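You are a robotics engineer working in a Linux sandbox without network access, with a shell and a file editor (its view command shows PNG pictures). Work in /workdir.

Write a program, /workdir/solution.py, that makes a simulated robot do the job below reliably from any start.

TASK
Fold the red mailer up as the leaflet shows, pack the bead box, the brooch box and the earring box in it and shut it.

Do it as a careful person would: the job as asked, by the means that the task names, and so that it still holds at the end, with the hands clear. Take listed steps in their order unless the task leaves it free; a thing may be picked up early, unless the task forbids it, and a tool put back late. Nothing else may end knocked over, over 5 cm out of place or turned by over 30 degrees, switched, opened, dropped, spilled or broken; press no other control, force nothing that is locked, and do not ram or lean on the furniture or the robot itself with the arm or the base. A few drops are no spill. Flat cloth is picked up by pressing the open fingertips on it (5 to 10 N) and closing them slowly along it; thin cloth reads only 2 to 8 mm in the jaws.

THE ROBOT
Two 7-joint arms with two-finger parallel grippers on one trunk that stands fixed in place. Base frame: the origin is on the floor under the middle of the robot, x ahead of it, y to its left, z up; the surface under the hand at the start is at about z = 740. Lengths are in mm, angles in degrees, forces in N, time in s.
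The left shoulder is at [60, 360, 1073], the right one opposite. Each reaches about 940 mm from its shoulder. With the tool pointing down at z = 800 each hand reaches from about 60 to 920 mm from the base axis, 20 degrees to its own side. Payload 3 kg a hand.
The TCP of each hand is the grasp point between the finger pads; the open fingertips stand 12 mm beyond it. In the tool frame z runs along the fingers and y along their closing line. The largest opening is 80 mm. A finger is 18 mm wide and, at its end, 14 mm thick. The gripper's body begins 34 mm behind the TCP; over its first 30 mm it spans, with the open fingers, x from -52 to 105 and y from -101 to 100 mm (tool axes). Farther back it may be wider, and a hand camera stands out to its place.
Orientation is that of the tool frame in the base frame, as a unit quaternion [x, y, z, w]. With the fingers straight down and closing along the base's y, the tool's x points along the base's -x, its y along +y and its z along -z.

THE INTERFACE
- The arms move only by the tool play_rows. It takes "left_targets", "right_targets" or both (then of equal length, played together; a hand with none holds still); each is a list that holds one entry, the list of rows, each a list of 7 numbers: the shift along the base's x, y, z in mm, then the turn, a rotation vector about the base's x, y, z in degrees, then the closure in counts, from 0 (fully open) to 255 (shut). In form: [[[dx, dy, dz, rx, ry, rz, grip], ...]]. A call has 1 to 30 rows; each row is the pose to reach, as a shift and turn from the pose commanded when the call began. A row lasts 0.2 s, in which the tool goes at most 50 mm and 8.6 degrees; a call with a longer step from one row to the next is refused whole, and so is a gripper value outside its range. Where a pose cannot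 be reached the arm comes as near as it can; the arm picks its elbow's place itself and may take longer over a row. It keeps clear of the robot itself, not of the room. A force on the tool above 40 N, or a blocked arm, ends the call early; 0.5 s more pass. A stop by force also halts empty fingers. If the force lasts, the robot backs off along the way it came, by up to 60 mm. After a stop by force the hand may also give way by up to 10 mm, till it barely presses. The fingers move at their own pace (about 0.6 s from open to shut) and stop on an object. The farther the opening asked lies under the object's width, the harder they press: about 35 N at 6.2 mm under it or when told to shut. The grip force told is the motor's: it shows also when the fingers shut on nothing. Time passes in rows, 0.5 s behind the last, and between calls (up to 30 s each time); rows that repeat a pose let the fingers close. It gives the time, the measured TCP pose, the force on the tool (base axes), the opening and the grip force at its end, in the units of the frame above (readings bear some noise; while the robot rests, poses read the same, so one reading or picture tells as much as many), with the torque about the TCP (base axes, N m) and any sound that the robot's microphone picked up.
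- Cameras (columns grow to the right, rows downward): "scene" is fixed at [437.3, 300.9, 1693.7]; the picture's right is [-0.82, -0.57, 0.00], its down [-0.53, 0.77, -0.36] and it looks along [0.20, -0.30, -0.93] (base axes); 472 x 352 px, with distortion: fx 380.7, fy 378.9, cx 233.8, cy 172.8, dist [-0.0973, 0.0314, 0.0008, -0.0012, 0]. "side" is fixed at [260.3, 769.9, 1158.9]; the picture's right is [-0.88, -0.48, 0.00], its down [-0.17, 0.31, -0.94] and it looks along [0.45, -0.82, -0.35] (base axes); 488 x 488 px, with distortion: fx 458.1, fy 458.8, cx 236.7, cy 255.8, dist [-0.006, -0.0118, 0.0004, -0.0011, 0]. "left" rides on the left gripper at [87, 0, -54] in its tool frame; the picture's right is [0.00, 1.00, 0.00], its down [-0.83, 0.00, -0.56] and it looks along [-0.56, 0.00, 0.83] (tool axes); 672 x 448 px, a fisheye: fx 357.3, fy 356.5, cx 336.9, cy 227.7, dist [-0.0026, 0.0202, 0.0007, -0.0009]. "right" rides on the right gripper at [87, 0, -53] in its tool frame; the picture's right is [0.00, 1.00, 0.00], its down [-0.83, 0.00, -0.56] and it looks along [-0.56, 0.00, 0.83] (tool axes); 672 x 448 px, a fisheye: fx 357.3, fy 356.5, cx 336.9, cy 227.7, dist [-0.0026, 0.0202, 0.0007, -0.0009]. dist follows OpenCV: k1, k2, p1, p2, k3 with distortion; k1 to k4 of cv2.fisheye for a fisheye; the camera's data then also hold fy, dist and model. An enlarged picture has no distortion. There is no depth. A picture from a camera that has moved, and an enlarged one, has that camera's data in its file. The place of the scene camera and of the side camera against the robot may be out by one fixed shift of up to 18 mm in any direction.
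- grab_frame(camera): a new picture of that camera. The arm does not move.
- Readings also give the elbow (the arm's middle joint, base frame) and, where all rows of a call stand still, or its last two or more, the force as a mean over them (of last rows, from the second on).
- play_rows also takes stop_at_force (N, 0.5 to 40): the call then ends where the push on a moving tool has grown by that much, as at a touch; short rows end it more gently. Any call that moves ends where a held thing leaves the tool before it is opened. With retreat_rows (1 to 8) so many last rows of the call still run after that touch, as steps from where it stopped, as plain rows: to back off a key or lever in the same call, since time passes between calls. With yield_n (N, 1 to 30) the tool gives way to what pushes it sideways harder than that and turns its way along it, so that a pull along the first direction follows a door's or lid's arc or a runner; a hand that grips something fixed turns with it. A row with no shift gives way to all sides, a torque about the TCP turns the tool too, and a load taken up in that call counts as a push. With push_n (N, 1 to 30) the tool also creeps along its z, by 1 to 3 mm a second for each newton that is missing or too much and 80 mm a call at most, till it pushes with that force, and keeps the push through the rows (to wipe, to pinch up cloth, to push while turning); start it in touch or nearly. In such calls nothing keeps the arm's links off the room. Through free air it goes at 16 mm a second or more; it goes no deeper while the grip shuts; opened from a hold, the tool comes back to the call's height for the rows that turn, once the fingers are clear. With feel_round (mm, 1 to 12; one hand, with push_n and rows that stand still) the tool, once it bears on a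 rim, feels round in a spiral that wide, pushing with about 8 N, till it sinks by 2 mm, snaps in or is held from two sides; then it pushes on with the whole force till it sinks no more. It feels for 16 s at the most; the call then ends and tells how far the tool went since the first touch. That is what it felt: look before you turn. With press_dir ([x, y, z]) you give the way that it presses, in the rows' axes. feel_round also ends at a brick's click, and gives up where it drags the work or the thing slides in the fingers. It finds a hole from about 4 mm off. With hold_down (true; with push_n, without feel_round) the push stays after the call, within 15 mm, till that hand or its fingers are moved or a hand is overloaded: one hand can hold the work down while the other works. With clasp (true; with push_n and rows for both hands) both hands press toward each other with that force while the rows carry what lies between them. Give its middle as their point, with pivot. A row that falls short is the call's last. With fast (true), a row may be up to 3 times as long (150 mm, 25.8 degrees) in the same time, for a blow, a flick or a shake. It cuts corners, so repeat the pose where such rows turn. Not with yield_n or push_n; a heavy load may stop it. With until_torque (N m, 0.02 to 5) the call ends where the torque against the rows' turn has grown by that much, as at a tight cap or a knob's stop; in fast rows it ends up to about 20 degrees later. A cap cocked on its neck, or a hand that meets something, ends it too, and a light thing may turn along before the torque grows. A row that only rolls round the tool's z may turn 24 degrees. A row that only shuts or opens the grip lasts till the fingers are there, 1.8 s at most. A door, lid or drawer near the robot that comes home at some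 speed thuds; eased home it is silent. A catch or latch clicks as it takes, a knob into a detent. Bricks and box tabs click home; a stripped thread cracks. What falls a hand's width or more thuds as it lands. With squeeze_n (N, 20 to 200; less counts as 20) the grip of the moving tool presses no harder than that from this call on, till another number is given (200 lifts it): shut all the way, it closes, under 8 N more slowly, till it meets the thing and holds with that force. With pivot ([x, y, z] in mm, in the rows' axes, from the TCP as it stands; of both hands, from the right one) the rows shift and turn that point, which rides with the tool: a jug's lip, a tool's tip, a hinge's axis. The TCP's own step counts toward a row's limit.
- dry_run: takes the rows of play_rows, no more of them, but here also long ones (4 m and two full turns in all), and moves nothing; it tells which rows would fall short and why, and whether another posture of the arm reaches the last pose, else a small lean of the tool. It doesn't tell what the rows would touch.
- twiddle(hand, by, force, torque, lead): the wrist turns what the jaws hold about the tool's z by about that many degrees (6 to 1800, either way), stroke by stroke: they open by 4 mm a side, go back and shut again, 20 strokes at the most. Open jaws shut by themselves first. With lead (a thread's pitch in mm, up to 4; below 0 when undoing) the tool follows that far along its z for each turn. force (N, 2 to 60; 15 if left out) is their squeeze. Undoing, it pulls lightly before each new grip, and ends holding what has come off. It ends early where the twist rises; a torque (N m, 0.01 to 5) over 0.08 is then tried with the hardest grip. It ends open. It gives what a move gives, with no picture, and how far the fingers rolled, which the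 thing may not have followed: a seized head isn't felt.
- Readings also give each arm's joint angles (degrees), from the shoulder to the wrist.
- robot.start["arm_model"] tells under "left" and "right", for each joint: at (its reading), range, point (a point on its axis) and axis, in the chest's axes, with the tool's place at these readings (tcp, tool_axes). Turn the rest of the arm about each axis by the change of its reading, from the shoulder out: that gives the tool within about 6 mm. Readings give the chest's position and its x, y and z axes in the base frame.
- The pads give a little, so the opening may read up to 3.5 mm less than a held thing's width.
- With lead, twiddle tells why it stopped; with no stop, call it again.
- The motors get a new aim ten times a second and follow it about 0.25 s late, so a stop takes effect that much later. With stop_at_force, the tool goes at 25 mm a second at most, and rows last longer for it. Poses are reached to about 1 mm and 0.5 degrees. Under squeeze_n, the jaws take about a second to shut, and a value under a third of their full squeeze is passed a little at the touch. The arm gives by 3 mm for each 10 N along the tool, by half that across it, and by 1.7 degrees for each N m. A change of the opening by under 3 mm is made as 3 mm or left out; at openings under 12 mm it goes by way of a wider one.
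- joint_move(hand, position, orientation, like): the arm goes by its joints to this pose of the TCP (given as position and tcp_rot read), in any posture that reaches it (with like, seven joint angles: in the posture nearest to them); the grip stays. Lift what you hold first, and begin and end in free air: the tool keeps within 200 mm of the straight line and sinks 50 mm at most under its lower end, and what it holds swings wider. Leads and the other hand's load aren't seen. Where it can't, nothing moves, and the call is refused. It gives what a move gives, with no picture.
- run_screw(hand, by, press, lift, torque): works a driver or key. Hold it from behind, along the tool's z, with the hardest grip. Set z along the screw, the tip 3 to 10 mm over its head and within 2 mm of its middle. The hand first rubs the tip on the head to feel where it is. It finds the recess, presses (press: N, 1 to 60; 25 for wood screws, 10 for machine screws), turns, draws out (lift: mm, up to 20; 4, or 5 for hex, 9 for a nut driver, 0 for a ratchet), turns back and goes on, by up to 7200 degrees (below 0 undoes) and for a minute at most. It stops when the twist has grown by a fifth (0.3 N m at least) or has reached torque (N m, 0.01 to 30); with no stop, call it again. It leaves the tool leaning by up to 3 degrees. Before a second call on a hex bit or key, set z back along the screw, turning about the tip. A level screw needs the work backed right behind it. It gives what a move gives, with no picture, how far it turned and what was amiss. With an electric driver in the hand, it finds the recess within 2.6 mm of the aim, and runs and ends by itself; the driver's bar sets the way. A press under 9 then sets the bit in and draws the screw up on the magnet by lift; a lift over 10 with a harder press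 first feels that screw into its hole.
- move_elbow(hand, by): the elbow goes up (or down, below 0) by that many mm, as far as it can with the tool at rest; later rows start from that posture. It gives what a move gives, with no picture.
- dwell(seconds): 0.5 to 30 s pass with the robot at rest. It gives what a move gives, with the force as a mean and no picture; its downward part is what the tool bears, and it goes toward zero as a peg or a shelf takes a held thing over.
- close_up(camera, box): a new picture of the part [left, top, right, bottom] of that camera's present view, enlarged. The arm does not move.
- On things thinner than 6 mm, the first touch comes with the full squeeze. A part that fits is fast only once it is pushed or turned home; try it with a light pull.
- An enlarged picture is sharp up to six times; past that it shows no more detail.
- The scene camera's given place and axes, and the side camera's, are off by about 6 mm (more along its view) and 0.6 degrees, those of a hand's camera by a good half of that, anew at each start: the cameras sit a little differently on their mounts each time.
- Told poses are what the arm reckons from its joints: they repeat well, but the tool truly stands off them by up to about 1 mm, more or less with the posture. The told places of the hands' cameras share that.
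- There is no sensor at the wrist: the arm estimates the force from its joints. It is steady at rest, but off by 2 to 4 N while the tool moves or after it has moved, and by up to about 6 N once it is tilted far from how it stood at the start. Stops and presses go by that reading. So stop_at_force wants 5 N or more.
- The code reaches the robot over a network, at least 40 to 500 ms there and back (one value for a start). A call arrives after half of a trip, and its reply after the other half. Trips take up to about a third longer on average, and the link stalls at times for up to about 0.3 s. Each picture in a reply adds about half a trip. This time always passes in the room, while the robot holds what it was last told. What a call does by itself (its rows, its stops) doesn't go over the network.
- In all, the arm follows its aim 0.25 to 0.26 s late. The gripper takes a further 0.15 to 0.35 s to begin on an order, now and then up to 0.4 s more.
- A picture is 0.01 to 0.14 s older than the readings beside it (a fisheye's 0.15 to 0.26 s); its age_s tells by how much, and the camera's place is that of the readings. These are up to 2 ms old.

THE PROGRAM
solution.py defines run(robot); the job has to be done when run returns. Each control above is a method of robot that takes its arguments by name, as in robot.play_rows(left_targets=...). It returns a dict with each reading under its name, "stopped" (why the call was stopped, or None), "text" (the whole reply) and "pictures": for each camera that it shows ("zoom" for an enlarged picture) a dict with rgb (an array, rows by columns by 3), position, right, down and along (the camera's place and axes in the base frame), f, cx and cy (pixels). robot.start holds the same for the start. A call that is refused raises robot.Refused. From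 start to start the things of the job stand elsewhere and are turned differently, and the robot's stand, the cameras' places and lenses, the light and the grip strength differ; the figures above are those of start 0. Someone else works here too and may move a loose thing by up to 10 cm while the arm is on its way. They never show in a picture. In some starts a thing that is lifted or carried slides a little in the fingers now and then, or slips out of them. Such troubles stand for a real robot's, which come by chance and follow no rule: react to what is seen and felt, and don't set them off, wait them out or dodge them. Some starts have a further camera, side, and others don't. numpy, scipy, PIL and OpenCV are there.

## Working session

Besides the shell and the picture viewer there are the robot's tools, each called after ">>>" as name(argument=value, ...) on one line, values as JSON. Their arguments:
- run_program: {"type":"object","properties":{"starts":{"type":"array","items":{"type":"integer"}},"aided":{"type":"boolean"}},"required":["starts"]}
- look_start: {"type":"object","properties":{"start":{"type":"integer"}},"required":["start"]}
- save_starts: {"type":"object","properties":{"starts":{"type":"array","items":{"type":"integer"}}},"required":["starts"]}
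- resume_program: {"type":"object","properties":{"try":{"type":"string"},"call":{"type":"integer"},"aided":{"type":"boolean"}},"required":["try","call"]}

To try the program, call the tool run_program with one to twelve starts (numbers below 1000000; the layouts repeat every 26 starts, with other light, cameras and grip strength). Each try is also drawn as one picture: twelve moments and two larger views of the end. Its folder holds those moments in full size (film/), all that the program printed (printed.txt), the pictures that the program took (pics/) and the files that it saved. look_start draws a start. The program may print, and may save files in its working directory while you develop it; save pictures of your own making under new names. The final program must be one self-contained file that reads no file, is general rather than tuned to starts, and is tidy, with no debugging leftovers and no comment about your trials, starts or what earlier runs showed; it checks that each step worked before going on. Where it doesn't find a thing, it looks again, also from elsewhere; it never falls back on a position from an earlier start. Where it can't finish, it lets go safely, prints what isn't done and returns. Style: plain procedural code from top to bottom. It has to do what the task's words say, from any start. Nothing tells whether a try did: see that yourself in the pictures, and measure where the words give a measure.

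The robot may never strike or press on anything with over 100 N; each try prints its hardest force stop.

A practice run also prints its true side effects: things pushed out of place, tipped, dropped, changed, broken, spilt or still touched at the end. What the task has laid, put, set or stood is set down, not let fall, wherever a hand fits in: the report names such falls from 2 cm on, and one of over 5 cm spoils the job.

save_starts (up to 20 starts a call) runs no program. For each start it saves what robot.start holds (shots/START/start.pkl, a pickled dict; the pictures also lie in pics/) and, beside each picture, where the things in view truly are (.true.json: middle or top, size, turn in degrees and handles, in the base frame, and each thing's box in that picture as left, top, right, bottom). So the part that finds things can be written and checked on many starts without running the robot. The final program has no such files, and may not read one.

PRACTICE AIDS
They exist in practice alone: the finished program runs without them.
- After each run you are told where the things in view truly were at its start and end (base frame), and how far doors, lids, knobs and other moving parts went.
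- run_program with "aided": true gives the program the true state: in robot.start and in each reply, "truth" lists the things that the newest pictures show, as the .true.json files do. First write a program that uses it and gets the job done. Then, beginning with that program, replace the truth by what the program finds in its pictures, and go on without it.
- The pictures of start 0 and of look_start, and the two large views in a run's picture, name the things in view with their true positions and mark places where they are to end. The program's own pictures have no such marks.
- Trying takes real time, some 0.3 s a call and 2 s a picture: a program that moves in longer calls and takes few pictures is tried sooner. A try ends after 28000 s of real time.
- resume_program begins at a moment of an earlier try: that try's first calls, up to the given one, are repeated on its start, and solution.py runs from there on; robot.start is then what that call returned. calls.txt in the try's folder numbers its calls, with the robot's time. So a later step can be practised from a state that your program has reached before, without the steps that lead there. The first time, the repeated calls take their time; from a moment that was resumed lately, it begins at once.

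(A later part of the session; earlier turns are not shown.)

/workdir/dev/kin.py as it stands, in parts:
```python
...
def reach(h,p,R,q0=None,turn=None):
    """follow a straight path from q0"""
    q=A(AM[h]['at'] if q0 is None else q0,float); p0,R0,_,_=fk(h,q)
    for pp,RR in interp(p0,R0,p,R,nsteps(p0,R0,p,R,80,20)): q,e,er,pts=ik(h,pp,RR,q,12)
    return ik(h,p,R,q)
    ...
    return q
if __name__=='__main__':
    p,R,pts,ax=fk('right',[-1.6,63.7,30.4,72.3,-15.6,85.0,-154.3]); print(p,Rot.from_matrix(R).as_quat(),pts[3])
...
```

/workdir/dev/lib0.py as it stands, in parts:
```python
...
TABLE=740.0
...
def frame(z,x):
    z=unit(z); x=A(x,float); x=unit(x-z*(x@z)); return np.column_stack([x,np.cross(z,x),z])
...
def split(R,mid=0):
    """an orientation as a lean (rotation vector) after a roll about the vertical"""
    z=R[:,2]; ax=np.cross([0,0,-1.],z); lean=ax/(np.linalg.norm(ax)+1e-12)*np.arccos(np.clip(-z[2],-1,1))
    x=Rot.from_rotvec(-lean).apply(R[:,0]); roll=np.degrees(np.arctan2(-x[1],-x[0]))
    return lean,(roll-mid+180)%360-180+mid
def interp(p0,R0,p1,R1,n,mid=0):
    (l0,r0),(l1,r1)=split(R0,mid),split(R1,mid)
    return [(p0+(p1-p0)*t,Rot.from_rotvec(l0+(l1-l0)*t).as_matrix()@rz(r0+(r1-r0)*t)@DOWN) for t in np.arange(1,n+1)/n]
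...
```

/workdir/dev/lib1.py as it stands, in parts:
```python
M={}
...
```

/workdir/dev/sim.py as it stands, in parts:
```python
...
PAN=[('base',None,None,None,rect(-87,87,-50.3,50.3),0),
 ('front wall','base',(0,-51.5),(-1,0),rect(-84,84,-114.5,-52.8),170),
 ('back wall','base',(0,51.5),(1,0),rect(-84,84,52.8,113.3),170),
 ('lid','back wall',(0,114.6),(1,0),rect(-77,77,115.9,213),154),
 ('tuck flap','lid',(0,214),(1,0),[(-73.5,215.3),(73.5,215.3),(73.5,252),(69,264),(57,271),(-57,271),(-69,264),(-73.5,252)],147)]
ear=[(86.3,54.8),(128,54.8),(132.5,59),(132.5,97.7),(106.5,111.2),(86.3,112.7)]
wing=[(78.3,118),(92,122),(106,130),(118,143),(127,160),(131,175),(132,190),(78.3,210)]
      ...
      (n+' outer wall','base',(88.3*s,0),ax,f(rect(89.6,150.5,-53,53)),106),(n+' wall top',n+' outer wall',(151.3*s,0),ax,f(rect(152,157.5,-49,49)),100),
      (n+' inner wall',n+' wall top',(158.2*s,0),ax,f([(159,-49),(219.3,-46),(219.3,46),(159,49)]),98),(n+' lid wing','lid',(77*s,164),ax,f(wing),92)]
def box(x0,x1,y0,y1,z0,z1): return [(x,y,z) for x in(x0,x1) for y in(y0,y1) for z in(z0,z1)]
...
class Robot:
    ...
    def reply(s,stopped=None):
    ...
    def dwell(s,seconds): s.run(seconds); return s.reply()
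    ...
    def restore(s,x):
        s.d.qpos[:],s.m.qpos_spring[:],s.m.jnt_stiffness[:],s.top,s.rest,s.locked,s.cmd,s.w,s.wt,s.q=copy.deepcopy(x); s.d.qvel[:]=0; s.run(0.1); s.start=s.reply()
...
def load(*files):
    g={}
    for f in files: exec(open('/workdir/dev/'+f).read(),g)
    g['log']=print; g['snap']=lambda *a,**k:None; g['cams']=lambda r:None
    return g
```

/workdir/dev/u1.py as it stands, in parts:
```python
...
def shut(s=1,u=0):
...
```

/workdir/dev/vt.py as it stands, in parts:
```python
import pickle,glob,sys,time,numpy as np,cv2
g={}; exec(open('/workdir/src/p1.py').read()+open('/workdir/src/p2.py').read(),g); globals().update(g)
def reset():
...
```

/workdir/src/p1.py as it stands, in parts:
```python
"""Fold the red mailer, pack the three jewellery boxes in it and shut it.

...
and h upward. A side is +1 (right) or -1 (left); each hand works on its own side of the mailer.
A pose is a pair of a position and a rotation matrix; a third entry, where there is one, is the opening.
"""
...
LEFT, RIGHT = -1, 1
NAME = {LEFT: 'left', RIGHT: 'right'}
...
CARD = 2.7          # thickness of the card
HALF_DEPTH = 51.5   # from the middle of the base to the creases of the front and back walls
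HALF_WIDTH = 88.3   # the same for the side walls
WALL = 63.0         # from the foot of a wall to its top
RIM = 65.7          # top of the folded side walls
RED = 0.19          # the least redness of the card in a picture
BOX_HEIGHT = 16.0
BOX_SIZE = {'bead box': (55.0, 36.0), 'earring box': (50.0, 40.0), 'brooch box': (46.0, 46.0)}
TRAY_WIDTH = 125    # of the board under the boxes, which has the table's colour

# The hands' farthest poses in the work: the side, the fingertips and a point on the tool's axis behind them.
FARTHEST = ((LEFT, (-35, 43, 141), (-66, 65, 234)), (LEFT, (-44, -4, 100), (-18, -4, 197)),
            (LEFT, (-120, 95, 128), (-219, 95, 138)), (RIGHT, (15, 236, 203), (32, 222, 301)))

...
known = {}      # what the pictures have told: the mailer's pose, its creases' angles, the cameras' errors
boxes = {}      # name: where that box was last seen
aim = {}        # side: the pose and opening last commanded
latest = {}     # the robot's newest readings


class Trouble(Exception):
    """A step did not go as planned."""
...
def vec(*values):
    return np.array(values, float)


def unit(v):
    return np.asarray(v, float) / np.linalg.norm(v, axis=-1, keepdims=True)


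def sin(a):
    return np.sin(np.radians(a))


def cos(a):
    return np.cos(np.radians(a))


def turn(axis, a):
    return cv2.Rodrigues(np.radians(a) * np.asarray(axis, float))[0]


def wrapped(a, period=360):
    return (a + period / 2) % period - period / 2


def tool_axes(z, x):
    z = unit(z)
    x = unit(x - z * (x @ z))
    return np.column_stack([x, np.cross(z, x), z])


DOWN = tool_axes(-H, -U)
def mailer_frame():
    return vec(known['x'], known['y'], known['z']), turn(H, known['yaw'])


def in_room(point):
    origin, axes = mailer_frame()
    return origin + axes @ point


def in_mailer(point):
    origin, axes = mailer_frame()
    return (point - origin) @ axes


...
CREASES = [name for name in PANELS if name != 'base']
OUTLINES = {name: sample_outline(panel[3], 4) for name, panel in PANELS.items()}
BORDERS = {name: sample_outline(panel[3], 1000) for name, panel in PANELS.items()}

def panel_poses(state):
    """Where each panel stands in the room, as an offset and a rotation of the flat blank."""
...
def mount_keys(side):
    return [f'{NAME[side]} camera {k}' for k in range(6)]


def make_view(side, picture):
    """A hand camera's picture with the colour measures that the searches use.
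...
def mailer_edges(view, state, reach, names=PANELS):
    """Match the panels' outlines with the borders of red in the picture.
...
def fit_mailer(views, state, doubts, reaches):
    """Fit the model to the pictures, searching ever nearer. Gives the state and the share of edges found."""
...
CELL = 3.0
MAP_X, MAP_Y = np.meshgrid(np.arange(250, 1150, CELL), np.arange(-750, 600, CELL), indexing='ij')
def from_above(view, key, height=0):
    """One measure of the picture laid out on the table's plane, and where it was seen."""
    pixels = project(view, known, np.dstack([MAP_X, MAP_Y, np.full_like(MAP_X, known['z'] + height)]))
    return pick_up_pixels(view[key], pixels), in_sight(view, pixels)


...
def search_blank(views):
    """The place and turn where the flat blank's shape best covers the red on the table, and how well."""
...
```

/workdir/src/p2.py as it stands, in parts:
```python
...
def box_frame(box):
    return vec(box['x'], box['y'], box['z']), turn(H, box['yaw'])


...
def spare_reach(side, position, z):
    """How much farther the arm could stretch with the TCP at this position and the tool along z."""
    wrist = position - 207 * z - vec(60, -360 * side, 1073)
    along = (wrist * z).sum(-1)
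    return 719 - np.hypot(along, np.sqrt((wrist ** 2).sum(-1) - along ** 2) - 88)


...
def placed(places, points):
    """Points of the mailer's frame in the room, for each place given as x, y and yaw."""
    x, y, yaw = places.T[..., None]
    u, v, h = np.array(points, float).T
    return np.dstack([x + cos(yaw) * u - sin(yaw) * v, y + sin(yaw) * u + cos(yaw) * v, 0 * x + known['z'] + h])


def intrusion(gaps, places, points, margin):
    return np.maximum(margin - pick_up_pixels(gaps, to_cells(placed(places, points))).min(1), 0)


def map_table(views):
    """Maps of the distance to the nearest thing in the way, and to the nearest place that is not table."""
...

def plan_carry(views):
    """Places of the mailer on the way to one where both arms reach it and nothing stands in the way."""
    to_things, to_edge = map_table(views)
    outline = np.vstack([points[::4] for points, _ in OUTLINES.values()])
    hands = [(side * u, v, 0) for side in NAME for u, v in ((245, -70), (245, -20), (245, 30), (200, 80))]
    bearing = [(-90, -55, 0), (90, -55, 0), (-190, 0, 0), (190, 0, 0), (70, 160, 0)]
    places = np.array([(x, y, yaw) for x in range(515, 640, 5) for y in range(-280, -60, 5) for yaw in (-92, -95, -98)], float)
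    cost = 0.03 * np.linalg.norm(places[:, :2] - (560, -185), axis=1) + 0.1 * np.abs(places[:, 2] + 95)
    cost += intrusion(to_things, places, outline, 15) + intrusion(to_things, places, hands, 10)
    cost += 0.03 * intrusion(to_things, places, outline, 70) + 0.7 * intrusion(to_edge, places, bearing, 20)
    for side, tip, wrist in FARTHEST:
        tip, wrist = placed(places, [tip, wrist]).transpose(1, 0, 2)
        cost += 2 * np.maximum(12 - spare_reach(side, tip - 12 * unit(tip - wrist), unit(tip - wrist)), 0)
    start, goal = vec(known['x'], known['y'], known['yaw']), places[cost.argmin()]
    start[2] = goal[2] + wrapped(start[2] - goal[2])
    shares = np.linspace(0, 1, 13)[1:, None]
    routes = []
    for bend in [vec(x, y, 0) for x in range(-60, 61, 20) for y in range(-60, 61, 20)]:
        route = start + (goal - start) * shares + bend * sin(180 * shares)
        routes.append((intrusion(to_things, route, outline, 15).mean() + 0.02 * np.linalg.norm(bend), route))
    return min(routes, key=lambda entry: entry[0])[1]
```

```bash
cd /workdir/runs; for k in 017 018 019 020 021; do echo == $k; tail -6 ${k}_start9/solution.py | cut -c1-260; cut -c1-150 ${k}_start9/log.txt | head -42; done
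```

```text
== 017
def look(): snap(); sync()
def run(robot):
    init(robot); S['q']=0; cams(robot); set_mailer((593,-130),-87); look()
    hold_side(-1); look()
    overfold_front('right',rest=33); look(); front_ear(1); look()
    lift_flap(1); snap('side'); roll(1); snap('side'); clamp(1); snap('side'); snap('right',(85,0,40),90); st('end')
  press 25 [-5. -5. 16.] -1 [-1.2  0.4  7.1]
  press 35 [-6. -7. 21.] -1 [-2.   0.4  9.5]
  press 41 [-8. -9. 25.] -1 [-2.1  0.7 10.9]
hold t48 l:-149,1,8 F-8,-9,25 w77  M1,-0,2 y-89 F=33
F85 t55 r:30,-67,44 F-1,-4,1 w0  M0,2,1 y-89 F=82
F over t57 r:30,-21,33 F0,-8,2 w0  M1,8,2 y-87 F=136
F rest t59 r:31,-101,89 F-2,0,-1 w0  M1,7,2 y-87 F=68
ear t65 r:71,-36,25 F2,1,1 w0  M-0,-0,2 y-87 F=66 Rfe=149
ear rest t66 r:91,-21,94 F-2,1,-1 w0  M-0,-0,2 y-87 F=63 Rfe=76
push222 t72 r:237,-28,1 F2,-2,3 w0  M0,0,2 y-88 F=63 Rfe=76
push221 t73 r:236,-28,1 F3,-1,3 w0  M0,0,2 y-88 F=63 Rfe=76
push220 t74 r:235,-28,1 F2,-2,3 w0  M0,0,2 y-88 F=63 Rfe=76
push219 t74 r:234,-28,1 F2,-2,3 w0  M0,0,2 y-88 F=63 Rfe=76
push218 t75 r:233,-28,0 F3,-2,3 w0  M0,0,2 y-88 F=63 Rfe=76
flap20 t77 r:230,-28,22 F5,-1,-2 w0  M0,-1,2 y-88 F=63 Rfe=76 Ro=4 Rt=6 Ri=6
flap70 t81 r:188,-28,62 F3,-1,3 w0  M0,-1,2 y-88 F=63 Rfe=76 Rt=17 Ri=58
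flap rest t82 r:246,-28,50 F-3,-1,-0 w0  M0,-1,2 y-88 F=63 Rfe=76 Rt=5 Ri=26
edge t88 r:143,-14,70 F1,-0,-1 w0  M0,-1,6 y-88 F=63 Rfe=75 Ro=15 Rt=19 Ri=86
p45,128 t90 r:136,-14,72 F2,1,0 w20  M0,-1,9 y-88 F=63 Rfe=75 Ro=18 Rt=17 Ri=99
p52,145 t91 r:128,-14,54 F1,1,0 w56  M0,-1,2 y-88 F=63 Rfe=75 Ro=6 Rt=13 Ri=92
q128,45 t92 r:111,-14,53 F5,1,2 w53  M0,-1,2 y-88 F=63 Rfe=75 Ro=8 Rt=17 Ri=127
q112,45 t94 r:96,-14,57 F3,0,1 w46  M0,-1,2 y-88 F=63 Rfe=75 Ro=8 Rt=15 Ri=132
q100,45 t95 r:84,-14,61 F3,2,1 w46  M0,-1,2 y-88 F=63 Rfe=75 Ro=8 Rt=14 Ri=134
q90.5,45 t97 r:74,-13,64 F3,3,3 w49  M0,-1,2 y-88 F=62 Rfe=80 Ro=8 Rt=14 Ri=136
q90.5,22 t98 r:70,-14,55 F-0,1,2 w46  M0,-1,2 y-88 F=60 Rfe=76 Ro=5 Rt=13 Ri=134
q90.5,0 t100 r:68,-14,46 F-2,-0,-1 w43  M0,-1,2 y-88 F=60 Rfe=76 Rt=6 Ri=77
r90.5,24,40 t103 r:72,-11,28 F1,6,6 w41  M-0,-7,2 y-90 F=83 Rfe=73 Rt=6 Ri=77
r90.5,24,24 t104 r:80,-11,26 F-1,5,3 w25  M-0,-7,2 y-90 F=84 Rfe=72 Rt=6 Ri=77
r90,24,14 t105 r:83,-11,27 F-1,4,3 w14  M1,-7,2 y-90 F=84 Rfe=74 Rt=6 Ri=77
r90,24,6 t107 r:87,-11,26 F-2,4,3 w7  M1,-8,2 y-90 F=85 Rfe=74 Rt=6 Ri=77
rolled t110 l:-149,0,8 F-4,-2,23 w77 r:85,-13,130 F-1,-1,-1 w37  M-0,-7,2 y-90 F=68 Rfe=66 Rt=6 Ri=77
end t110 l:-149,0,8 F-4,-2,23 w77 r:85,-13,130 F-1,-1,-1 w37  M-0,-7,2 y-90 F=68 Rfe=66 Rt=6 Ri=77
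== 018
    go('left',*grip_front(-1,72,-60,40,24),step=8,rstep=5)
    roll(1); snap('side'); st('seen')
    go('left',*grip_front(-1,90,-60,40,24),step=4,rstep=3); st('F90')
    p,R=S['cmd']['right']; go('right',p-H*3,step=1.5); st('down')
    unclamp(1); go('left',w=40); st('free'); go('left',*grip_front(-1,80,-60,120,24)); st('free')
    robot.grab_frame(camera='right'); snap('side'); st('end')
start t67 l:-149,1,8 F-2,-0,23 w77 r:91,-21,94 F-2,1,-1 w0  M0,0,2 y-87 F=63 Rfe=76
pinched t81 l:-60,-72,29 F-3,-0,3 w3  M-0,-5,2 y-87 F=62 Rfe=75
F90 t88 l:-60,-54,33 F-0,-2,3 w3  M2,-3,2 y-88 F=89 Rfe=75
heaved t89 l:-65,-55,49 F-1,-1,-2 w3  M1,-4,25 y-88 F=87 Rfe=75
on shelf t92 l:-59,-54,34 F-2,-1,7 w3 r:190,-30,26 F1,3,-1 w0  M2,-3,2 y-88 F=89 Rfe=75 Ro=15 Rt=8 Ri=7
flap up t96 l:-59,-53,34 F-0,-1,5 w3 r:85,-29,106 F2,2,1 w0  M2,-2,2 y-88 F=89 Rfe=90 Ro=90 Rt=7 Ri=6
flap rest t98 r:218,-29,102 F1,3,1 w0  M2,-2,2 y-88 F=89 Rfe=84 Ro=41
seen t98 l:-61,-51,34 F-1,-0,4 w3 r:216,-25,102 F1,3,1 w0  M-0,0,2 y-88 F=89 Rfe=84 Ro=41
roll t106 r:175,-14,65 F1,1,1 w0  M2,-7,2 y-88 F=71 Rfe=76 Ro=47
roll t107 r:143,-13,78 F1,1,1 w10  M2,-6,2 y-88 F=71 Rfe=80 Ro=67
roll t108 r:126,-14,79 F3,2,0 w30  M2,-6,2 y-88 F=71 Rfe=86 Ro=81
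roll t109 r:114,-14,74 F3,1,1 w50  M2,-6,2 y-88 F=71 Rfe=90 Ro=90 Rt=6 Ri=4
roll t111 r:96,-13,68 F4,0,4 w55  M2,-6,1 y-88 F=71 Rfe=112 Ro=97 Rt=13 Ri=10
roll t113 r:76,-13,68 F4,1,0 w52  M1,-5,2 y-88 F=70 Rfe=146 Ro=104 Rt=16 Ri=12
roll t114 r:70,-13,62 F1,-1,5 w49  M0,-5,1 y-88 F=70 Rfe=142 Ro=103 Rt=45 Ri=12
roll t116 r:69,-13,54 F0,-0,3 w46  M0,-5,1 y-88 F=70 Rfe=136 Ro=102 Rt=78 Ri=10
roll t118 r:67,-12,55 F-0,-5,19 w42  M1,-5,1 y-88 F=71 Rfe=136 Ro=102 Rt=70 Ri=31
  ! 119.4 stopped in row 3 (right hand): the force on the tool passed its limit at 51 N (the readings are from after the stop); the commanded pose is 
roll t119 r:67,-11,56 F-2,1,4 w40  M0,-5,1 y-88 F=70 Rfe=124 Ro=99 Rt=70 Ri=33
  ! 120.4 stopped in row 2 (right hand): the force on the tool passed its limit at 43 N (the readings are from after the stop); the commanded pose is 
w24 t120 r:68,-9,54 F-1,0,3 w39  M3,-3,1 y-88 F=69 Rfe=116 Ro=97 Rt=40 Ri=74
  ! 122.3 stopped in row 2 (right hand): the held thing left the tool; the commanded pose is now the measured one
w14 t122 r:83,-14,28 F-0,1,1 w16  M1,-4,2 y-88 F=70 Rfe=90 Ro=90 Rt=48 Ri=121
w6 t124 r:86,-13,27 F-2,1,4 w9  M0,-4,2 y-88 F=70 Rfe=90 Ro=90 Rt=56 Ri=123
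down t125 r:86,-13,27 F-3,-4,17 w9  M0,-4,2 y-88 F=69 Rfe=90 Ro=90 Rt=57 Ri=123
seen t125 l:-60,-65,32 F-2,-1,-2 w3 r:86,-13,27 F-3,-4,17 w9  M0,-4,2 y-88 F=69 Rfe=90 Ro=90 Rt=57 Ri=123
F90 t128 l:-62,-55,32 F-8,-9,-3 w9 r:87,-9,27 F-0,6,12 w9  M3,5,3 y-91 F=69 Rfe=90 Ro=90 Rt=57 Ri=122
  ! off right 12.1
down t129 l:-62,-55,32 F-7,-9,-4 w9 r:87,-9,27 F-0,5,18 w9  M3,5,3 y-91 F=69 Rfe=90 Ro=90 Rt=57 Ri=122
rolled t131 l:-60,-53,34 F-1,-1,-2 w3 r:84,-19,119 F-2,1,-1 w36  M2,-2,2 y-88 F=88 Rfe=85 Ro=57 Rt=39 Ri=72
free t132 l:-60,-53,33 F-0,-1,-2 w40 r:84,-19,119 F-2,1,-1 w36  M2,-2,2 y-88 F=69 Rfe=81 Ro=57 Rt=39 Ri=72
free t134 l:-59,-74,111 F-1,-1,-2 w40 r:84,-19,119 F-1,1,-1 w36  M2,-2,2 y-88 F=68 Rfe=81 Ro=57 Rt=39 Ri=72
end t134 l:-59,-74,111 F-1,-1,-2 w40 r:84,-19,119 F-1,1,-1 w36  M2,-2,2 y-88 F=68 Rfe=81 Ro=57 Rt=39 Ri=72
== 019
    again(144); dwell(30); st('held',hands=[h]); back('30 s')
    again(144)
    for a in(148,152,156,160,164):
        go(h,*at(a,44),step=2); st(f'a{a}',hands=[h])
        if np.linalg.norm(Fm(h))>28: break
    back('hard')
start t57 l:-149,1,8 F-2,-0,23 w77 r:29,-30,34 F0,-8,2 w0  M0,0,1 y-87 F=136
first t59 r:30,-99,88 F-1,1,-3 w0  M0,-1,2 y-87 F=71
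first t63 r:30,-99,88 F-1,1,-2 w0  M0,-1,2 y-87 F=71
deep t66 r:29,-20,35 F-2,-7,7 w0  M-1,4,1 y-86 F=139 Lfe=-5 Rfe=-4
second t68 r:30,-99,89 F-1,2,0 w0  M-1,4,2 y-86 F=75
second t72 r:30,-99,89 F-1,1,0 w0  M-1,3,2 y-86 F=75
deep t75 r:29,-21,33 F-1,-8,6 w0  M-1,5,1 y-85 F=138 Lfe=-4
held t86 r:29,-20,33 F-1,-6,5 w0  M-1,5,2 y-85 F=139 Lfe=-6 Rfe=-6
10 s t88 r:30,-99,89 F-2,2,-1 w0  M-1,5,2 y-86 F=83
10 s t91 r:30,-98,89 F-2,2,-1 w0  M-1,5,2 y-86 F=83
deep t95 r:29,-21,32 F-2,-7,4 w0  M-1,5,1 y-85 F=138 Lfe=-4
held t125 r:29,-20,32 F-2,-5,4 w0  M-0,6,2 y-85 F=139 Lfe=-6 Rfe=-6
30 s t127 r:30,-99,88 F-3,2,-1 w0  M-0,6,2 y-85 F=83
30 s t131 r:30,-99,88 F-2,2,-1 w0  M-1,5,2 y-85 F=83
deep t134 r:29,-21,32 F-2,-7,4 w0  M-0,6,1 y-85 F=138 Lfe=-4
a148 t135 r:29,-19,31 F-3,-8,5 w0  M-0,7,1 y-85 F=140 Lfe=-7 Rfe=-6
a152 t136 r:29,-16,30 F-3,-8,8 w0  M-0,8,1 y-85 F=142 Lfe=-10 Rfe=-10
a156 t137 r:29,-15,29 F-3,-10,10 w0  M-1,8,1 y-85 F=145 Lfe=-16 Rfe=-16
a160 t138 r:28,-12,28 F-3,-9,13 w0  M-1,9,1 y-84 F=146 Lfe=-20 Rfe=-20
a164 t140 r:28,-11,27 F-3,-11,18 w0  M-1,9,1 y-84 F=148 Lfe=-26 Rfe=-26
hard t142 r:29,-99,88 F-1,2,-1 w0  M-1,8,2 y-84 F=86 Lfe=-8 Rfe=-8
hard t145 r:30,-99,88 F-1,2,-1 w0  M-1,8,2 y-84 F=86 Lfe=-8 Rfe=-8
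== 020
def run(robot):
    init(robot); cams(robot); mailer_truth(robot.start); look()
    lift_front(); carry((560,-150),-92); look(); raise_back((585,-170),-92); look(); st('seen'); hold_side(-1); look()
    overfold_back(); look(); overfold_front(48); look(); ears(1); snap('side'); release('left'); look()
    hold_side(1); look(); ears(-1); snap('side'); release('right'); park(1); look(); st('ears done')
    raise_flap(1); roll(1); snap('side'); unclamp(1); park(1); unpinch(-1); park(-1); look(); st('end')
hold t9 r:50,63,8 F4,-8,23 w80  M-0,1,1 y-87 
felt8 t24 l:-36,-165,0 F-1,-7,-1 w79  M-1,2,1 y-87 
arc t28 l:-36,-123,60 F-2,-6,2 w79  M-1,4,1 y-88 F=70
rest t35 l:-36,-178,100 F0,-1,-1 w80 r:50,65,8 F1,-0,20 w80  M-1,4,1 y-88 F=38
pinched t41 l:-35,-70,37 F-1,2,1 w3  M-1,4,1 y-88 F=56
carried t47 l:-34,-73,37 F-2,-0,4 w3  M-1,1,2 y-92 F=57
hold t54 r:61,153,9 F1,-6,18 w76  M-0,0,2 y-92 F=57
swung t59 l:-36,50,144 F1,-5,-1 w3 r:61,154,9 F1,-3,19 w76  M-2,45,53 y-92 F=27 B=80
let go t72 l:-35,-23,118 F-1,-1,-1 w3 r:211,153,39 F-1,2,-1 w76  M-2,18,39 y-92 F=37 B=44
F90 t80 l:-34,-50,45 F-0,-0,7 w3  M-0,1,1 y-92 F=88 B=38
B rest t85 l:-34,-104,87 F-0,-1,-2 w40  M-1,1,1 y-92 F=49
seen t85 l:-33,-106,87 F-0,-1,-2 w40 r:193,128,39 F1,-1,1 w76  M0,-0,1 y-92 F=49
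hold t98 l:-181,1,8 F-6,-8,26 w75  M-0,1,2 y-92 
B over t112 r:16,-93,135 F0,1,1 w0  M0,-2,2 y-93 F=48 lid=7
slid t116 r:16,25,35 F-0,2,5 w0  M0,-2,1 y-93 F=48 B=135
down5 t117 r:16,25,33 F-1,-0,9 w0  M0,-2,1 y-93 F=48 B=137
down9 t118 r:16,25,30 F-0,-1,11 w0  M0,-2,1 y-93 F=48 B=139 Lbe=-5 Rbe=-5
down11 t119 r:16,26,28 F-0,-1,13 w0  M0,-2,1 y-93 F=48 B=140 Lbe=-8 Rbe=-8
down13 t120 r:16,26,27 F1,-1,14 w0  M0,-2,1 y-93 F=48 B=142 Lbe=-10 Rbe=-10
down14 t121 r:16,25,27 F1,-2,14 w0  M0,-2,1 y-93 F=48 B=142 Lbe=-12 Rbe=-12
held t130 r:15,26,26 F-0,-1,12 w0  M1,-2,1 y-93 F=48 B=143 Lbe=-14 Rbe=-14
B rest t134 r:16,135,238 F-2,-0,-1 w0  M1,-3,2 y-93 F=48 B=84
F over t144 r:30,-24,34 F-3,-4,3 w0  M1,6,2 y-91 F=134 B=84
down5 t145 r:30,-22,33 F-2,-1,9 w0  M1,6,1 y-91 F=137 B=84
down8 t146 r:30,-21,32 F-2,-1,11 w0  M1,6,1 y-91 F=139 B=84 Lfe=-4 Rfe=-4
down9 t147 r:30,-21,31 F-3,0,13 w0  M1,6,1 y-91 F=140 B=84 Lfe=-6 Rfe=-6
held t156 r:30,-21,30 F-3,-0,12 w0  M1,6,1 y-92 F=141 B=84 Lfe=-8 Rfe=-8
F rest t158 r:31,-99,90 F-3,1,-0 w0  M1,6,2 y-92 F=83 B=84
ear t168 r:106,1,36 F19,7,6 w41  M-0,-5,6 y-93 Rbe=37 Ro=-11 Rt=5
rest t172 r:168,13,33 F-1,2,0 w60  M-0,-5,2 y-93 Rbe=18
ear t177 r:90,-31,34 F2,1,1 w0  M-1,-3,2 y-92 F=93 Rfe=88 Rbe=18
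rest t182 r:167,-57,34 F-1,1,2 w0  M-1,-3,2 y-92 Rfe=48 Rbe=18
ears t184 r:117,0,34 F3,3,-1 w76  M-1,-3,2 y-92 Rfe=48 Rbe=30
both t188 r:69,0,34 F5,1,0 w42  M-1,-3,5 y-92 F=78 B=82 Rfe=127 Rbe=139
ears rest t199 r:150,0,44 F-1,1,0 w20  M-1,-3,2 y-92 Rfe=75 Rbe=83
hold t210 r:182,1,8 F3,-9,26 w76  M0,-0,2 y-92 Rfe=75 Rbe=83
ear t217 l:-96,-1,33 F-3,-1,-3 w40  M0,-0,2 y-92 Lbe=82 Rfe=75 Rbe=83
rest t222 l:-167,14,33 F-0,-3,-2 w60  M0,-0,2 y-92 Lbe=45 Rfe=75 Rbe=82
ear t227 l:-91,-30,34 F-7,-3,-3 w0  M-0,1,3 y-92 F=92 Lfe=92 Lbe=45 Rfe=75 Rbe=82
rest t232 l:-166,-57,33 F-1,-2,-2 w0  M-0,1,1 y-92 Lfe=50 Lbe=45 Rfe=75 Rbe=82
ears t234 l:-118,1,33 F-3,-2,-2 w76  M-0,1,2 y-92 Lfe=50 Lbe=45 Rfe=75 Rbe=82
both t238 l:-69,0,33 F-5,-2,-2 w42  M-0,1,3 y-92 F=77 B=80 Lfe=136 Lbe=132 Rfe=75 Rbe=82
== 021
            off=1.4+extra; p=[s*(85+d*cd(e)+off*sd(e)),f*(wall-d*sd(e)+off*cd(e)),hh]
            w=np.interp(e,(0,75),(70,40)); return (*fingers(p,*aside(s,pitch),V,w),w)
        out=M['R']@U; p,R,w=one(1,0,10); transit(h,p+out*50,R,w,110); go(h,p,R)
        for e in(0,10,20,30,40,50,60,75):
            via(h,[one(1,e)],step=6); snap('scene',(85,50,70),110); st(f'e{e}',hands=[h])
            if e in(30,60): snap('side',(85,30,70),130)cut: 021_start9/log.txt: No such file or directory
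```

```bash
cd /workdir/src; cat > p3.py <<'E'


# ---------------------------------------------------------------- moving

def measured(side):
    return vec(*latest[f'{NAME[side]}_position']), Rotation.from_quat(latest[f'{NAME[side]}_tcp_rot']).as_matrix()


def opening(side):
    return latest[f'{NAME[side]}_grip_width']


def force(side):
    """The force on that hand, in the mailer's axes."""
    return vec(*latest[f'{NAME[side]}_ft_force']) @ mailer_frame()[1]


def wait(seconds):
    latest.update(robot.dwell(seconds=seconds))


def require(condition, complaint):
    if not condition:
        raise Trouble(complaint)


def lean_and_roll(side, axes):
    """An orientation as a lean (a rotation vector) after a roll about the vertical that this wrist can make."""
    across = np.cross(-H, axes[:, 2])
    lean = across / (np.linalg.norm(across) + 1e-9) * np.degrees(np.arccos(np.clip(-axes[2, 2], -1, 1)))
    x = turn(lean, -1) @ axes[:, 0]
    return lean, ROLL_MIDDLE[side] + wrapped(np.degrees(np.arctan2(-x[1], -x[0])) - ROLL_MIDDLE[side])


def rows_through(side, poses, step, swing):
    """Poses at most a step and a swing apart that lead from the hand's aim through the given ones."""
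    rows = [aim[side]]
    for position, axes, width in poses:
        start = np.hstack([rows[-1][0], *lean_and_roll(side, rows[-1][1]), rows[-1][2]])
        change = np.hstack([position, *lean_and_roll(side, axes), start[7] if width is None else width]) - start
        length = max(np.linalg.norm(change[:3]) / step, (np.linalg.norm(change[3:6]) + abs(change[6])) / swing)
        count = max(1, int(np.ceil(length - 1e-6)))
        for row in start + change * np.arange(1, count + 1)[:, None] / count:
            rows.append((row[:3], turn(row[3:6], 1) @ turn(H, row[6]) @ DOWN, row[7]))
    return rows[1:]


def as_targets(side, rows):
    position, axes, _ = aim[side]
    targets = [[*(row[0] - position), *Rotation.from_matrix(row[1] @ axes.T).as_rotvec(degrees=True),
                round(255 * (1 - np.clip(row[2], 0, 80) / 80))] for row in rows]
    return {f'{NAME[side]}_targets': [np.array(targets).tolist()]}


def move(side, *poses, step=40, swing=8, touch=None, loaded=False, rough=False):
    """Take a hand through the poses. With touch it stops at that force; the result tells whether it did.

    A loaded hand must keep what it holds. A rough move may fall short of a pose that is out of reach."""
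    rows = rows_through(side, poses, step, swing)
    while rows:
        batch, rows = rows[:30], rows[30:]
        latest.update(robot.play_rows(**as_targets(side, batch), **({'stop_at_force': touch} if touch else {})))
        aim[side] = batch[-1]
        sounds.extend(re.findall(r'click', latest['text']))
        if not latest['stopped'] and 'out of reach' not in latest['text']:
            continue
        number = re.search(r'row (\d+)', latest['text'])
        last = min(int(number[1]), len(batch)) - 1 if number else 0
        aim[side] = (*measured(side), batch[last][2])
        if not latest['stopped']:
            require(rough or np.linalg.norm(aim[side][0] - batch[last][0]) < 15, 'a pose is out of reach')
            rows = rows_through(side, batch[last + 1:] + rows, step, swing)
        elif 'left the tool' in latest['text']:
            require(not loaded, 'the hand lost what it held')
            rows = rows_through(side, batch[last:] + rows, step, swing)
        else:
            require(touch, f'the {NAME[side]} hand met something')
            return True
    return False


def jaws(side, width):
    move(side, (*aim[side][:2], width))


def shifted(pose, offset):
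    """A pose moved by an offset that is given in the mailer's axes."""
    return (pose[0] + mailer_frame()[1] @ offset, *pose[1:])


def pivoted(pose, point, axis, angle):
    """A pose turned about a line that is given in the mailer's frame."""
    centre, fold = in_room(point), turn(mailer_frame()[1] @ axis, angle)
    return centre + fold @ (pose[0] - centre), fold @ pose[1], pose[2]


def travel(side, goal, *further, high=150, **options):
    """Rise to that height over the table at least, cross over, come down on the goal and go on from there."""
    def raised(pose):
        return (vec(*pose[0][:2], max(pose[0][2], known['z'] + high)), *pose[1:])

    move(side, raised(aim[side]), raised(goal), goal, *further, **options)


def tips(point, z, x, width=None, finger=None, face=0):
    """The pose that brings the middle between the fingertips to a point; all in the mailer's frame.

    With finger, a direction, the finger on that side comes there instead, face mm out from its pad."""
    axes, offset = tool_axes(z, x), vec(0, 0, 12)
    if finger is not None:
        offset[1] = np.sign(axes[:, 1] @ finger) * (width / 2 + face)
    return in_room(point - axes @ offset), mailer_frame()[1] @ axes, width


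def from_side(side, pitch, heading=0):
    """The tool's z and x for a hand that comes from that side, pitched down, with its camera on top."""
    inward = turn(H, heading) @ (-side * U)
    return inward * cos(pitch) - H * sin(pitch), inward * sin(pitch) + H * cos(pitch)


def from_top(toward_u=0, toward_v=0):
    """The tool's z and x for a hand that comes from above and leans so, with its camera to the front."""
    return -vec(np.tan(np.radians(toward_u)), np.tan(np.radians(toward_v)), 1), -V


def park(side, high=200):
    travel(side, tips(vec(side * 260, -20, 200), *from_top()), high=high, rough=True)
    aim[side] = (*measured(side), aim[side][2])


def lift_off(side, offset):
    """Take the load off a hand that presses down, and move it away by that offset."""
    pose = (*measured(side), None)
    move(side, shifted(pose, 4 * H), step=3)
    move(side, shifted(pose, offset))


def back_off():
    """Let go of everything, draw both hands back the way they point, and park them."""
    for side in NAME:
        aim[side] = (*measured(side), opening(side))
    for side in sorted(NAME, key=lambda side: -aim[side][0][2]):
        position, axes, width = aim[side]
        jaws(side, min(80, max(width + 8, 30)))
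        if position[2] < known['z'] + 240:
            move(side, (position - 60 * axes[:, 2] + 5 * H, axes, None), step=12, rough=True)
        if known['found']:
            park(side, 250)


# ---------------------------------------------------------------- looking

def eye_pose(side, target, heading, distance, tilt):
    """A pose from which the hand's camera sees the target along that heading, tilted from the vertical."""
    for tilt in range(tilt, 66, 5):
        axes = turn(H, heading) @ turn(V, 24 - tilt) @ DOWN
        position = target - distance * turn(H, heading) @ vec(sin(tilt), 0, -cos(tilt)) - axes @ CAMERA_MOUNT
        if spare_reach(side, position, axes[:, 2]) > 15:
            break
    return position, axes, 80


def photograph(side, pose, high=150):
    travel(side, pose, pose, pose, high=high, rough=True)
    aim[side] = (*measured(side), 80)
    return make_view(side, robot.grab_frame(camera=NAME[side])['pictures'][NAME[side]])


def view_mailer(side, tilt=55, distance=330, aside=0):
    height = 100 if known['back'] > 20 else 10
    target = in_room(vec(0, 30, height))
    return photograph(side, eye_pose(side, target, side * (42 + aside), distance, tilt - (100 - height) // 8),
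                      high=260 if known['back'] > 20 else 200)
E
cat > p4.py <<'E'


# ---------------------------------------------------------------- finding the blank

def survey():
    """Look over the table with both hands till the flat blank is found."""
    for x, y, lean in ((470, 0, 0), (520, -60, 10), (440, 60, -8)):
        axes = turn(V, -lean) @ DOWN
        views = [photograph(side, (vec(x, y - 30 - side * 200, 1070), axes, 80)) for side in NAME]
        place, quality = search_blank(views)
        if quality > 0.7:
            known.update(fit_mailer(views[1:], {**known, **place}, POSE_DOUBTS, (12, 6, 3))[0], found=True)
            return views
    raise Trouble('the flat mailer is not in sight')


def lifting_finger(v, h):
    """The left hand upright and open, with the back of its leading finger at this place before the base."""
    return tips(vec(-35, v, h), -H, -U, 80, V, 14)


def find_blank():
    """Find the blank, the table's height, the errors of both cameras and the way to the workplace."""
    overviews = survey()
    boxes.update(find_boxes(overviews[0]))
    move(RIGHT, (vec(400, -560, 1050), DOWN, 80), rough=True)
    travel(LEFT, lifting_finger(-55, 25))
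    require(move(LEFT, lifting_finger(-55, -25), step=2, touch=7), 'the table is not where it should be')
    height = measured(LEFT)[0][2] - 12 - CARD
    lift_off(LEFT, 100 * H)
    target = in_room(15 * V)
    views = [photograph(LEFT, eye_pose(LEFT, target, heading, 320, 35), 250) for heading in (-20, -70)]
    move(LEFT, (vec(470, 330, 1070), DOWN, 80))
    views += [photograph(RIGHT, eye_pose(RIGHT, target, heading, 330, tilt), 250)
              for heading, tilt in ((-40, 20), (15, 35), (80, 25))]
    mounts = {key: doubt for side in NAME for key, doubt in zip(mount_keys(side), (3, 3, 5, 0.4, 0.4, 0.4))}
    state = fit_mailer(overviews + views, {**known, 'z': height}, {**POSE_DOUBTS, **mounts}, (16, 8, 4))[0]
    shares = [mailer_edges(view, state, 4)[4].mean() for view in overviews + views]
    require(min(shares) > 0.6, 'the pictures of the blank do not agree')
    known.update(state)
    known['maps'] = map_table(overviews + views)
    known['workplace'] = choose_workplace()


# ---------------------------------------------------------------- the front and back walls

def press_down(side, pose, give, load, unloaded):
    """Lower a hand from a pose that is just in touch till it bears that load; it gives so much for each N."""
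    asked = 0
    for _ in range(4):
        asked += 0.9 * (load - (force(side)[2] - unloaded))
        move(side, shifted(pose, give * asked), step=2)
        if force(side)[2] - unloaded > load - 4:
            return
    raise Trouble('there is nothing to hold down')


def hold_flat(side, u, v, load, heading=0):
    """Hold the card down on the table with the open fingertips."""
    z, x = from_side(side, 53, heading)
    pose = tips(vec(u, v, CARD + 7 * cos(53)), z, x, 76)
    travel(side, shifted(pose, 30 * H))
    unloaded = force(side)[2]
    move(side, shifted(pose, 2 * H), step=10)
    press_down(side, pose, -0.15 * (H + z * z[2]), load, unloaded)


def on_wall(end, angle, r, u, behind=0):
    """The point r from the crease of the front wall (end -1) or the back wall (+1), and so far behind it."""
    return vec(u, end * (HALF_DEPTH + r * cos(angle) + behind * sin(angle)),
               CARD / 2 + r * sin(angle) - behind * cos(angle))


def front_grip(side, angle, u=60, lean=24, r=40, width=None):
    """The pose in which the hand of that side has the front wall, standing at that angle, in its jaws."""
    down = V * cos(angle) - H * sin(angle)
    return tips(on_wall(-1, angle, r, side * u), down * cos(lean) - side * U * sin(lean), side * U, width)


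def pinch_front(side, angle, u=60, lean=24, high=150):
    width = min(80, 56 + 1.5 * max(0, abs(angle - known['front']) - 18))
    travel(side, front_grip(side, angle, u, lean, 85, width), high=high)
    move(side, front_grip(side, angle, u, lean), step=15)
    jaws(side, 0)
    require(1.2 < opening(side) < 6, 'the front wall is not in the jaws')
    known['front'] = angle


def pry_front_up():
    """Press a fingertip against the front wall's edge and take the edge up along its arc."""
    travel(LEFT, lifting_finger(-124, 6))
    move(LEFT, lifting_finger(-124, 0.3), lifting_finger(-119, 0.3), step=2)
    unloaded = force(LEFT)[1]
    for edge in range(-117, -105):
        move(LEFT, lifting_finger(edge, 0.3))
        if unloaded - force(LEFT)[1] > 6:
            break
    arc = (2, 4, 7, 10, 15, 20, 27, 34, 41, 48, 55, 62, 68)
    move(LEFT, *[lifting_finger(edge + WALL * (1 - cos(a)) + a / 60, 0.3 + 62 * sin(a)) for a in arc], step=7)
    wait(4)
    move(LEFT, lifting_finger(-100, 52), lifting_finger(-125, 55), lifting_finger(-125, 100), step=20)


def carry_to_workplace():
    """Draw the mailer over the table by its front wall, which the left hand holds."""
    origin, axes = mailer_frame()
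    position, tool = axes.T @ (aim[LEFT][0] - origin), axes.T @ aim[LEFT][1]
    route = [(vec(x, y, known['z']) + turn(H, yaw) @ position, turn(H, yaw) @ tool, None)
             for x, y, yaw in choose_route()]
    lifted = [shifted(pose, 12 * H) for pose in [aim[LEFT]] + route]
    move(LEFT, *lifted, route[-1], step=15, swing=4, loaded=True)
    known.update(zip(('x', 'y', 'yaw'), known['workplace']))


def raise_back():
    """Hold the lid down and swing the base up over the back wall's crease, by the front wall."""
    grip, held_at = aim[LEFT], known['front']

    def swung(base, front=None):
        front = np.interp(base, (0, 30, 84), (CARRY_ANGLE, 42, 22)) if front is None else front
        return pivoted(pivoted(grip, on_wall(-1, 0, 0, 0), -U, front - held_at), on_wall(1, 0, 0, 0), -U, base)

    hold_flat(RIGHT, 62, 152, 20)
    move(LEFT, *map(swung, (6, 12, 20, 30, 40, 50, 60, 72, 84)), step=12, swing=5, loaded=True)
    wait(7)
    move(LEFT, *map(swung, (70, 58, 48)), step=12, swing=5, loaded=True)
    lift_off(RIGHT, vec(150, 0, 30))
    move(LEFT, *[shifted(swung(base), 3 * H) for base in (35, 22, 10, 0)], swung(0, 75), swung(0, 90),
         step=12, swing=5, loaded=True)
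    wait(3)
    move(LEFT, swung(0, CARRY_ANGLE), step=12, swing=5)
    known.update(front=48, back=40)


def let_go_of_front(side, width):
    jaws(side, width)
    position, axes, _ = aim[side]
    move(side, (position - 25 * axes[:, 2] + 55 * H, axes, None))


def start_folding():
    """Get the front wall up, take the mailer to the workplace by it, and start the back wall's fold."""
    if known['back'] > 25:
        return
    hold_flat(RIGHT, 50, 62, 27, np.clip(known['yaw'], -98, -65) - known['yaw'])
    confirm_place(LEFT)
    if known['front'] < 25:
        pry_front_up()
        look(LEFT, 'front')
        require(known['front'] > 25, 'the front wall did not come up')
    pinch_front(LEFT, CARRY_ANGLE, 35, 18, high=110)
    lift_off(RIGHT, turn(H, -95 - known['yaw']) @ vec(130, 0, 120))
    park(RIGHT)
    carry_to_workplace()
    look(RIGHT)
    raise_back()
    let_go_of_front(LEFT, 60)
    park(LEFT)
    look(RIGHT, 'back', 'front')
    require(known['back'] > 25, 'the back wall did not come up')


def bear_on_wall(load):
    """Press the over-folded wall down with the right hand and hold it, so that its crease sets."""
    pose, unloaded, lowered = aim[RIGHT], force(RIGHT)[2] - 3, 0
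    for _ in range(5):
        lowered += np.clip(0.45 * (load - (force(RIGHT)[2] - unloaded)), 0, 5)
        move(RIGHT, shifted(pose, -lowered * H), step=2)
        if force(RIGHT)[2] - unloaded > load - 2:
            break
    wait(8)


def overfold_back():
    """Push the back wall, with the lid on it, far past upright so that it springs back to about upright."""
    offset, axes = panel_poses(known)['tuck']
    _, v, h = in_mailer(offset + axes @ (272 * V))
    rest = np.degrees(np.arctan2(h, v - HALF_DEPTH)) + 3

    def at_edge(angle):
        return tips(on_wall(1, angle, 220 + 0.3 * (angle - rest), 15, CARD / 2) + vec(0, 9, -24), *from_top(10, -4), 0)

    def on_face(angle, r, lean):
        corner = vec(0, 6.5 * sin(angle - lean), -2 * cos(angle))
        return tips(on_wall(1, angle, r, 15, CARD / 2) + corner, *from_top(10, lean))

    travel(RIGHT, shifted(at_edge(rest), 18 * V), high=h + 42)
    pushes = ((85, 0), (100, 0), (115, 5), (128, 12), (139, 20))
    move(RIGHT, *map(at_edge, np.linspace(rest, max(rest, 72), 6)),
         *[on_face(angle, 200, lean) for angle, lean in pushes], step=14)
    move(RIGHT, *[on_face(angle, r, 22) for angle, r in ((137, 150), (134, 100), (132, 60), (134, 46), (139, 46))],
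         step=12)
    bear_on_wall(15)
    way_back = ((134, 60, 22), (134, 150, 22), (130, 205, 12), (110, 205, 0), (90, 205, 0), (72, 205, 0), (72, 250, 0))
    move(RIGHT, *[on_face(*place) for place in way_back], step=25)
    known['back'] = 84


def overfold_front():
    hand = from_top(12, -5)

    def at_edge(angle):
        return tips(on_wall(-1, angle, WALL, 30, CARD / 2) + vec(0, -9, -19), *hand)

    def on_face(angle, r):
        return tips(on_wall(-1, angle, r, 30, CARD / 2) + vec(0, -6.5 * sin(angle), -2 * cos(angle)), *hand)

    travel(RIGHT, tips(vec(30, -128, 18), *hand, 0), high=120)
    move(RIGHT, *map(at_edge, (48, 60, 72, 85)), *[on_face(angle, 44) for angle in (100, 112, 125, 138)], step=10)
    bear_on_wall(15)
    move(RIGHT, on_face(115, 50), on_face(80, 55), tips(vec(30, -100, 90), *hand), step=25)
    known['front'] = 83


def fold_ears(side):
    """Start each ear's fold near its foot, then push both far past square so that they stay turned in."""
    def one_ear(end, angle, clear=0):
        behind = CARD / 2 + clear
        point = vec(side * (85 + 45 * cos(angle) + behind * sin(angle)),
                    end * (52.5 - 45 * sin(angle) + behind * cos(angle)), 14)
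        if end < 0:
            return tips(point, *from_side(side, 40), 0, V, 14)
        return tips(point, *from_side(side, 40), np.interp(angle, (0, 75), (70, 30)), V)

    def between(u, width, h=30):
        return tips(vec(side * u, 0, h), *from_side(side, 24), width)

    def both_ears(angle, r, fingers):
        return between(85 + r * cos(angle) + 1.4 * sin(angle), 2 * (54 - r * sin(angle) + 1.4 * cos(angle)) - fingers)

    travel(side, shifted(one_ear(1, 0, 10), side * 50 * U), high=110)
    for end, angle in ((1, 72), (-1, 78)):
        move(side, shifted(one_ear(end, 0, 10), side * 50 * U), one_ear(end, 0, 10), step=30)
        move(side, *[one_ear(end, a) for a in np.linspace(0, angle, 6)], step=6)
        wait(2)
        move(side, one_ear(end, angle - 25, 2), one_ear(end, 25, 4), shifted(one_ear(end, 25, 4), side * 45 * U),
             step=15)
    move(side, between(155, 76), between(117, 76), step=15)
    move(side, *[both_ears(a, 40, 0) for a in (35, 45, 55, 65, 75, 90)],
         *[both_ears(a, 26, 28) for a in (105, 120, 135)], step=5)
    wait(8)
    move(side, both_ears(110, 26, 28), between(150, 20, 40), step=15)
    known.update({f'{NAME[side]} front ear': 79, f'{NAME[side]} back ear': 79})


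def stand_ends_up(side):
    """With the other hand holding the far flap, stand the front and back walls up and turn these ears in."""
    ears = f'{NAME[side]} front ear', f'{NAME[side]} back ear'
    hold_flat(-side, -side * 182, 0, 28)
    look(side)
    if side == RIGHT:
        for wall, overfold in (('back', overfold_back), ('front', overfold_front)):
            if known[wall] < 68:
                overfold()
                look(RIGHT, wall)
                require(known[wall] > 68, f'the {wall} wall does not stay up')
    fold_ears(side)
    look(side, *ears, 'front', 'back')
    require(min(known[ear] for ear in ears) > 58, f'the {NAME[side]} ears do not stay in')
    park(side)
    lift_off(-side, 90 * H)


# ---------------------------------------------------------------- the side walls

def raise_flap(side):
    """The other hand heaves the mailer by its front wall; this one goes under the flap and folds it up."""
    def under(angle, r=105):
        point = vec(side * (HALF_WIDTH + r * cos(angle) + 5 * sin(angle)), -30,
                    CARD / 2 + r * sin(angle) - 7 * cos(angle))
        return tips(point, *from_side(side, np.interp(angle, (25, 45, 90), (32, 20, 25))))

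    grip = aim[-side]
    travel(side, tips(vec(side * 262, -30, 45), *from_side(side, 32), 0))
    move(-side, shifted(pivoted(grip, 0 * H, -V, side * 11), 38 * H), step=15, swing=4, loaded=True)
    move(side, under(27, 108), step=20)
    move(-side, grip, step=8, swing=3, loaded=True)
    move(side, *map(under, (35, 45, 60, 75, 85, 93)), step=14)
    wait(5)
    move(side, under(70), under(48, 115), under(42, 165), step=25)
    known[f'{NAME[side]} wall'] = 46


def nudge_back_wall(side):
    """Push the back wall upright once more, so that its ear lies low enough for the flap to roll over it."""
    def behind(angle, r=198):
        return tips(on_wall(1, angle, r, side * 45, CARD / 2) + 9 * V, *from_top(side * 25), 0)

    travel(side, behind(62, 205), high=260)
    move(side, behind(70), behind(80), behind(89), behind(80), behind(78, 245), step=14)
    move(side, tips(vec(side * 200, -14, 260), *from_top(side * 25)))


def straddle(side, h, width, u=90.6, lean=0):
    """The hand over the side wall, with the pad of its outer finger against the wall's outside."""
    return tips(vec(side * u, -14, h), *from_top(side * lean), width, side * U)


def roll_flap(side):
    """Push the flap upright and over the ears, and press it down inside till its tab clicks into the base."""
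    def pushing(u, h, width):
        return tips(vec(side * u, -14, h), *from_top(side * 45), width, -side * U, 14)

    travel(side, pushing(200, 70, 0))
    sounds.clear()
    for pose in (pushing(165, 75, 0), pushing(130, 92, 10), pushing(105, 100, 30), pushing(86, 102, 50),
                 pushing(66, 96, 55), straddle(side, 50, 52, 94, 45), straddle(side, 46, 50, lean=35),
                 straddle(side, 46, 46, lean=18), straddle(side, 46, 44), straddle(side, 25, 40)):
        move(side, pose, step=10, swing=5)
    squeezes = ((22, 30), (17.5, 26), (17.5, 20), (17.5, 15), (17.5, 10), (17.5, 6), (19, 14), (15, 14))
    for h, width in squeezes + ((19, 26), (15, 22), (15, 15), (15, 10), (15, 6), (19, 16), (14, 16)):
        if not sounds:
            move(side, straddle(side, h, width), straddle(side, h, width), step=3)
    move(side, tips(vec(side * 85, -14, 25), *from_top(), 30), tips(vec(side * 85, -14, 76), *from_top()),
         tips(vec(side * 180, -14, 100), *from_top(side * 25)))


def build_side_wall(side):
    wall, top, inner = (f'{NAME[side]} {part}' for part in ('wall', 'wall top', 'inner wall'))
    look(side)
    park(side)
    pinch_front(-side, min(90, known['front'] + 14))
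    move(-side, front_grip(-side, 90), step=8, swing=5, loaded=True)
    known['front'] = 90
    if known[wall] < 30:
        raise_flap(side)
        look(side, wall, 'back')
        require(known[wall] > 30, f'the {NAME[side]} flap did not come up')
    if known['back'] < 82:
        nudge_back_wall(side)
    roll_flap(side)
    known.update({wall: 90, top: 85, inner: 95, 'back': 88, f'{NAME[side]} front ear': 89, f'{NAME[side]} back ear': 89})
    park(side)
    let_go_of_front(-side, 36)
    park(-side)
    look(side, wall, 'front', 'back')
    require(known[wall] > 82, f'the {NAME[side]} wall did not lock')


# ---------------------------------------------------------------- packing

def heading_to(point):
    return np.degrees(np.arctan2(point[1] - 360, point[0] - 60))


def search_box(name):
    """Look for a box where it was last seen, and then over the table. Tells whether it was found."""
    places = [(box_frame(boxes.pop(name))[0], 260)] if name in boxes else []
    places += [(vec(x, y, known['z']), 400) for x, y in ((640, 170), (760, 90), (520, 260), (520, 40), (680, 320))]
    for target, distance in places:
        boxes.update(find_boxes(photograph(LEFT, eye_pose(LEFT, target, heading_to(target) / 2, distance, 25))))
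        if name in boxes:
            return True
    return False


def box_grip(box):
    """A pose within reach with the jaws across the box's short side and the hand clear of other things."""
    centre = box_frame(box)[0]
    length, width = BOX_SIZE[box['name']]
    others = [box_frame(other)[0] for other in boxes.values() if other['name'] != box['name']]
    choices = []
    for roll in wrapped(box['yaw'] + np.arange(0, 360, 90 if length == width else 180) + 80) - 80:
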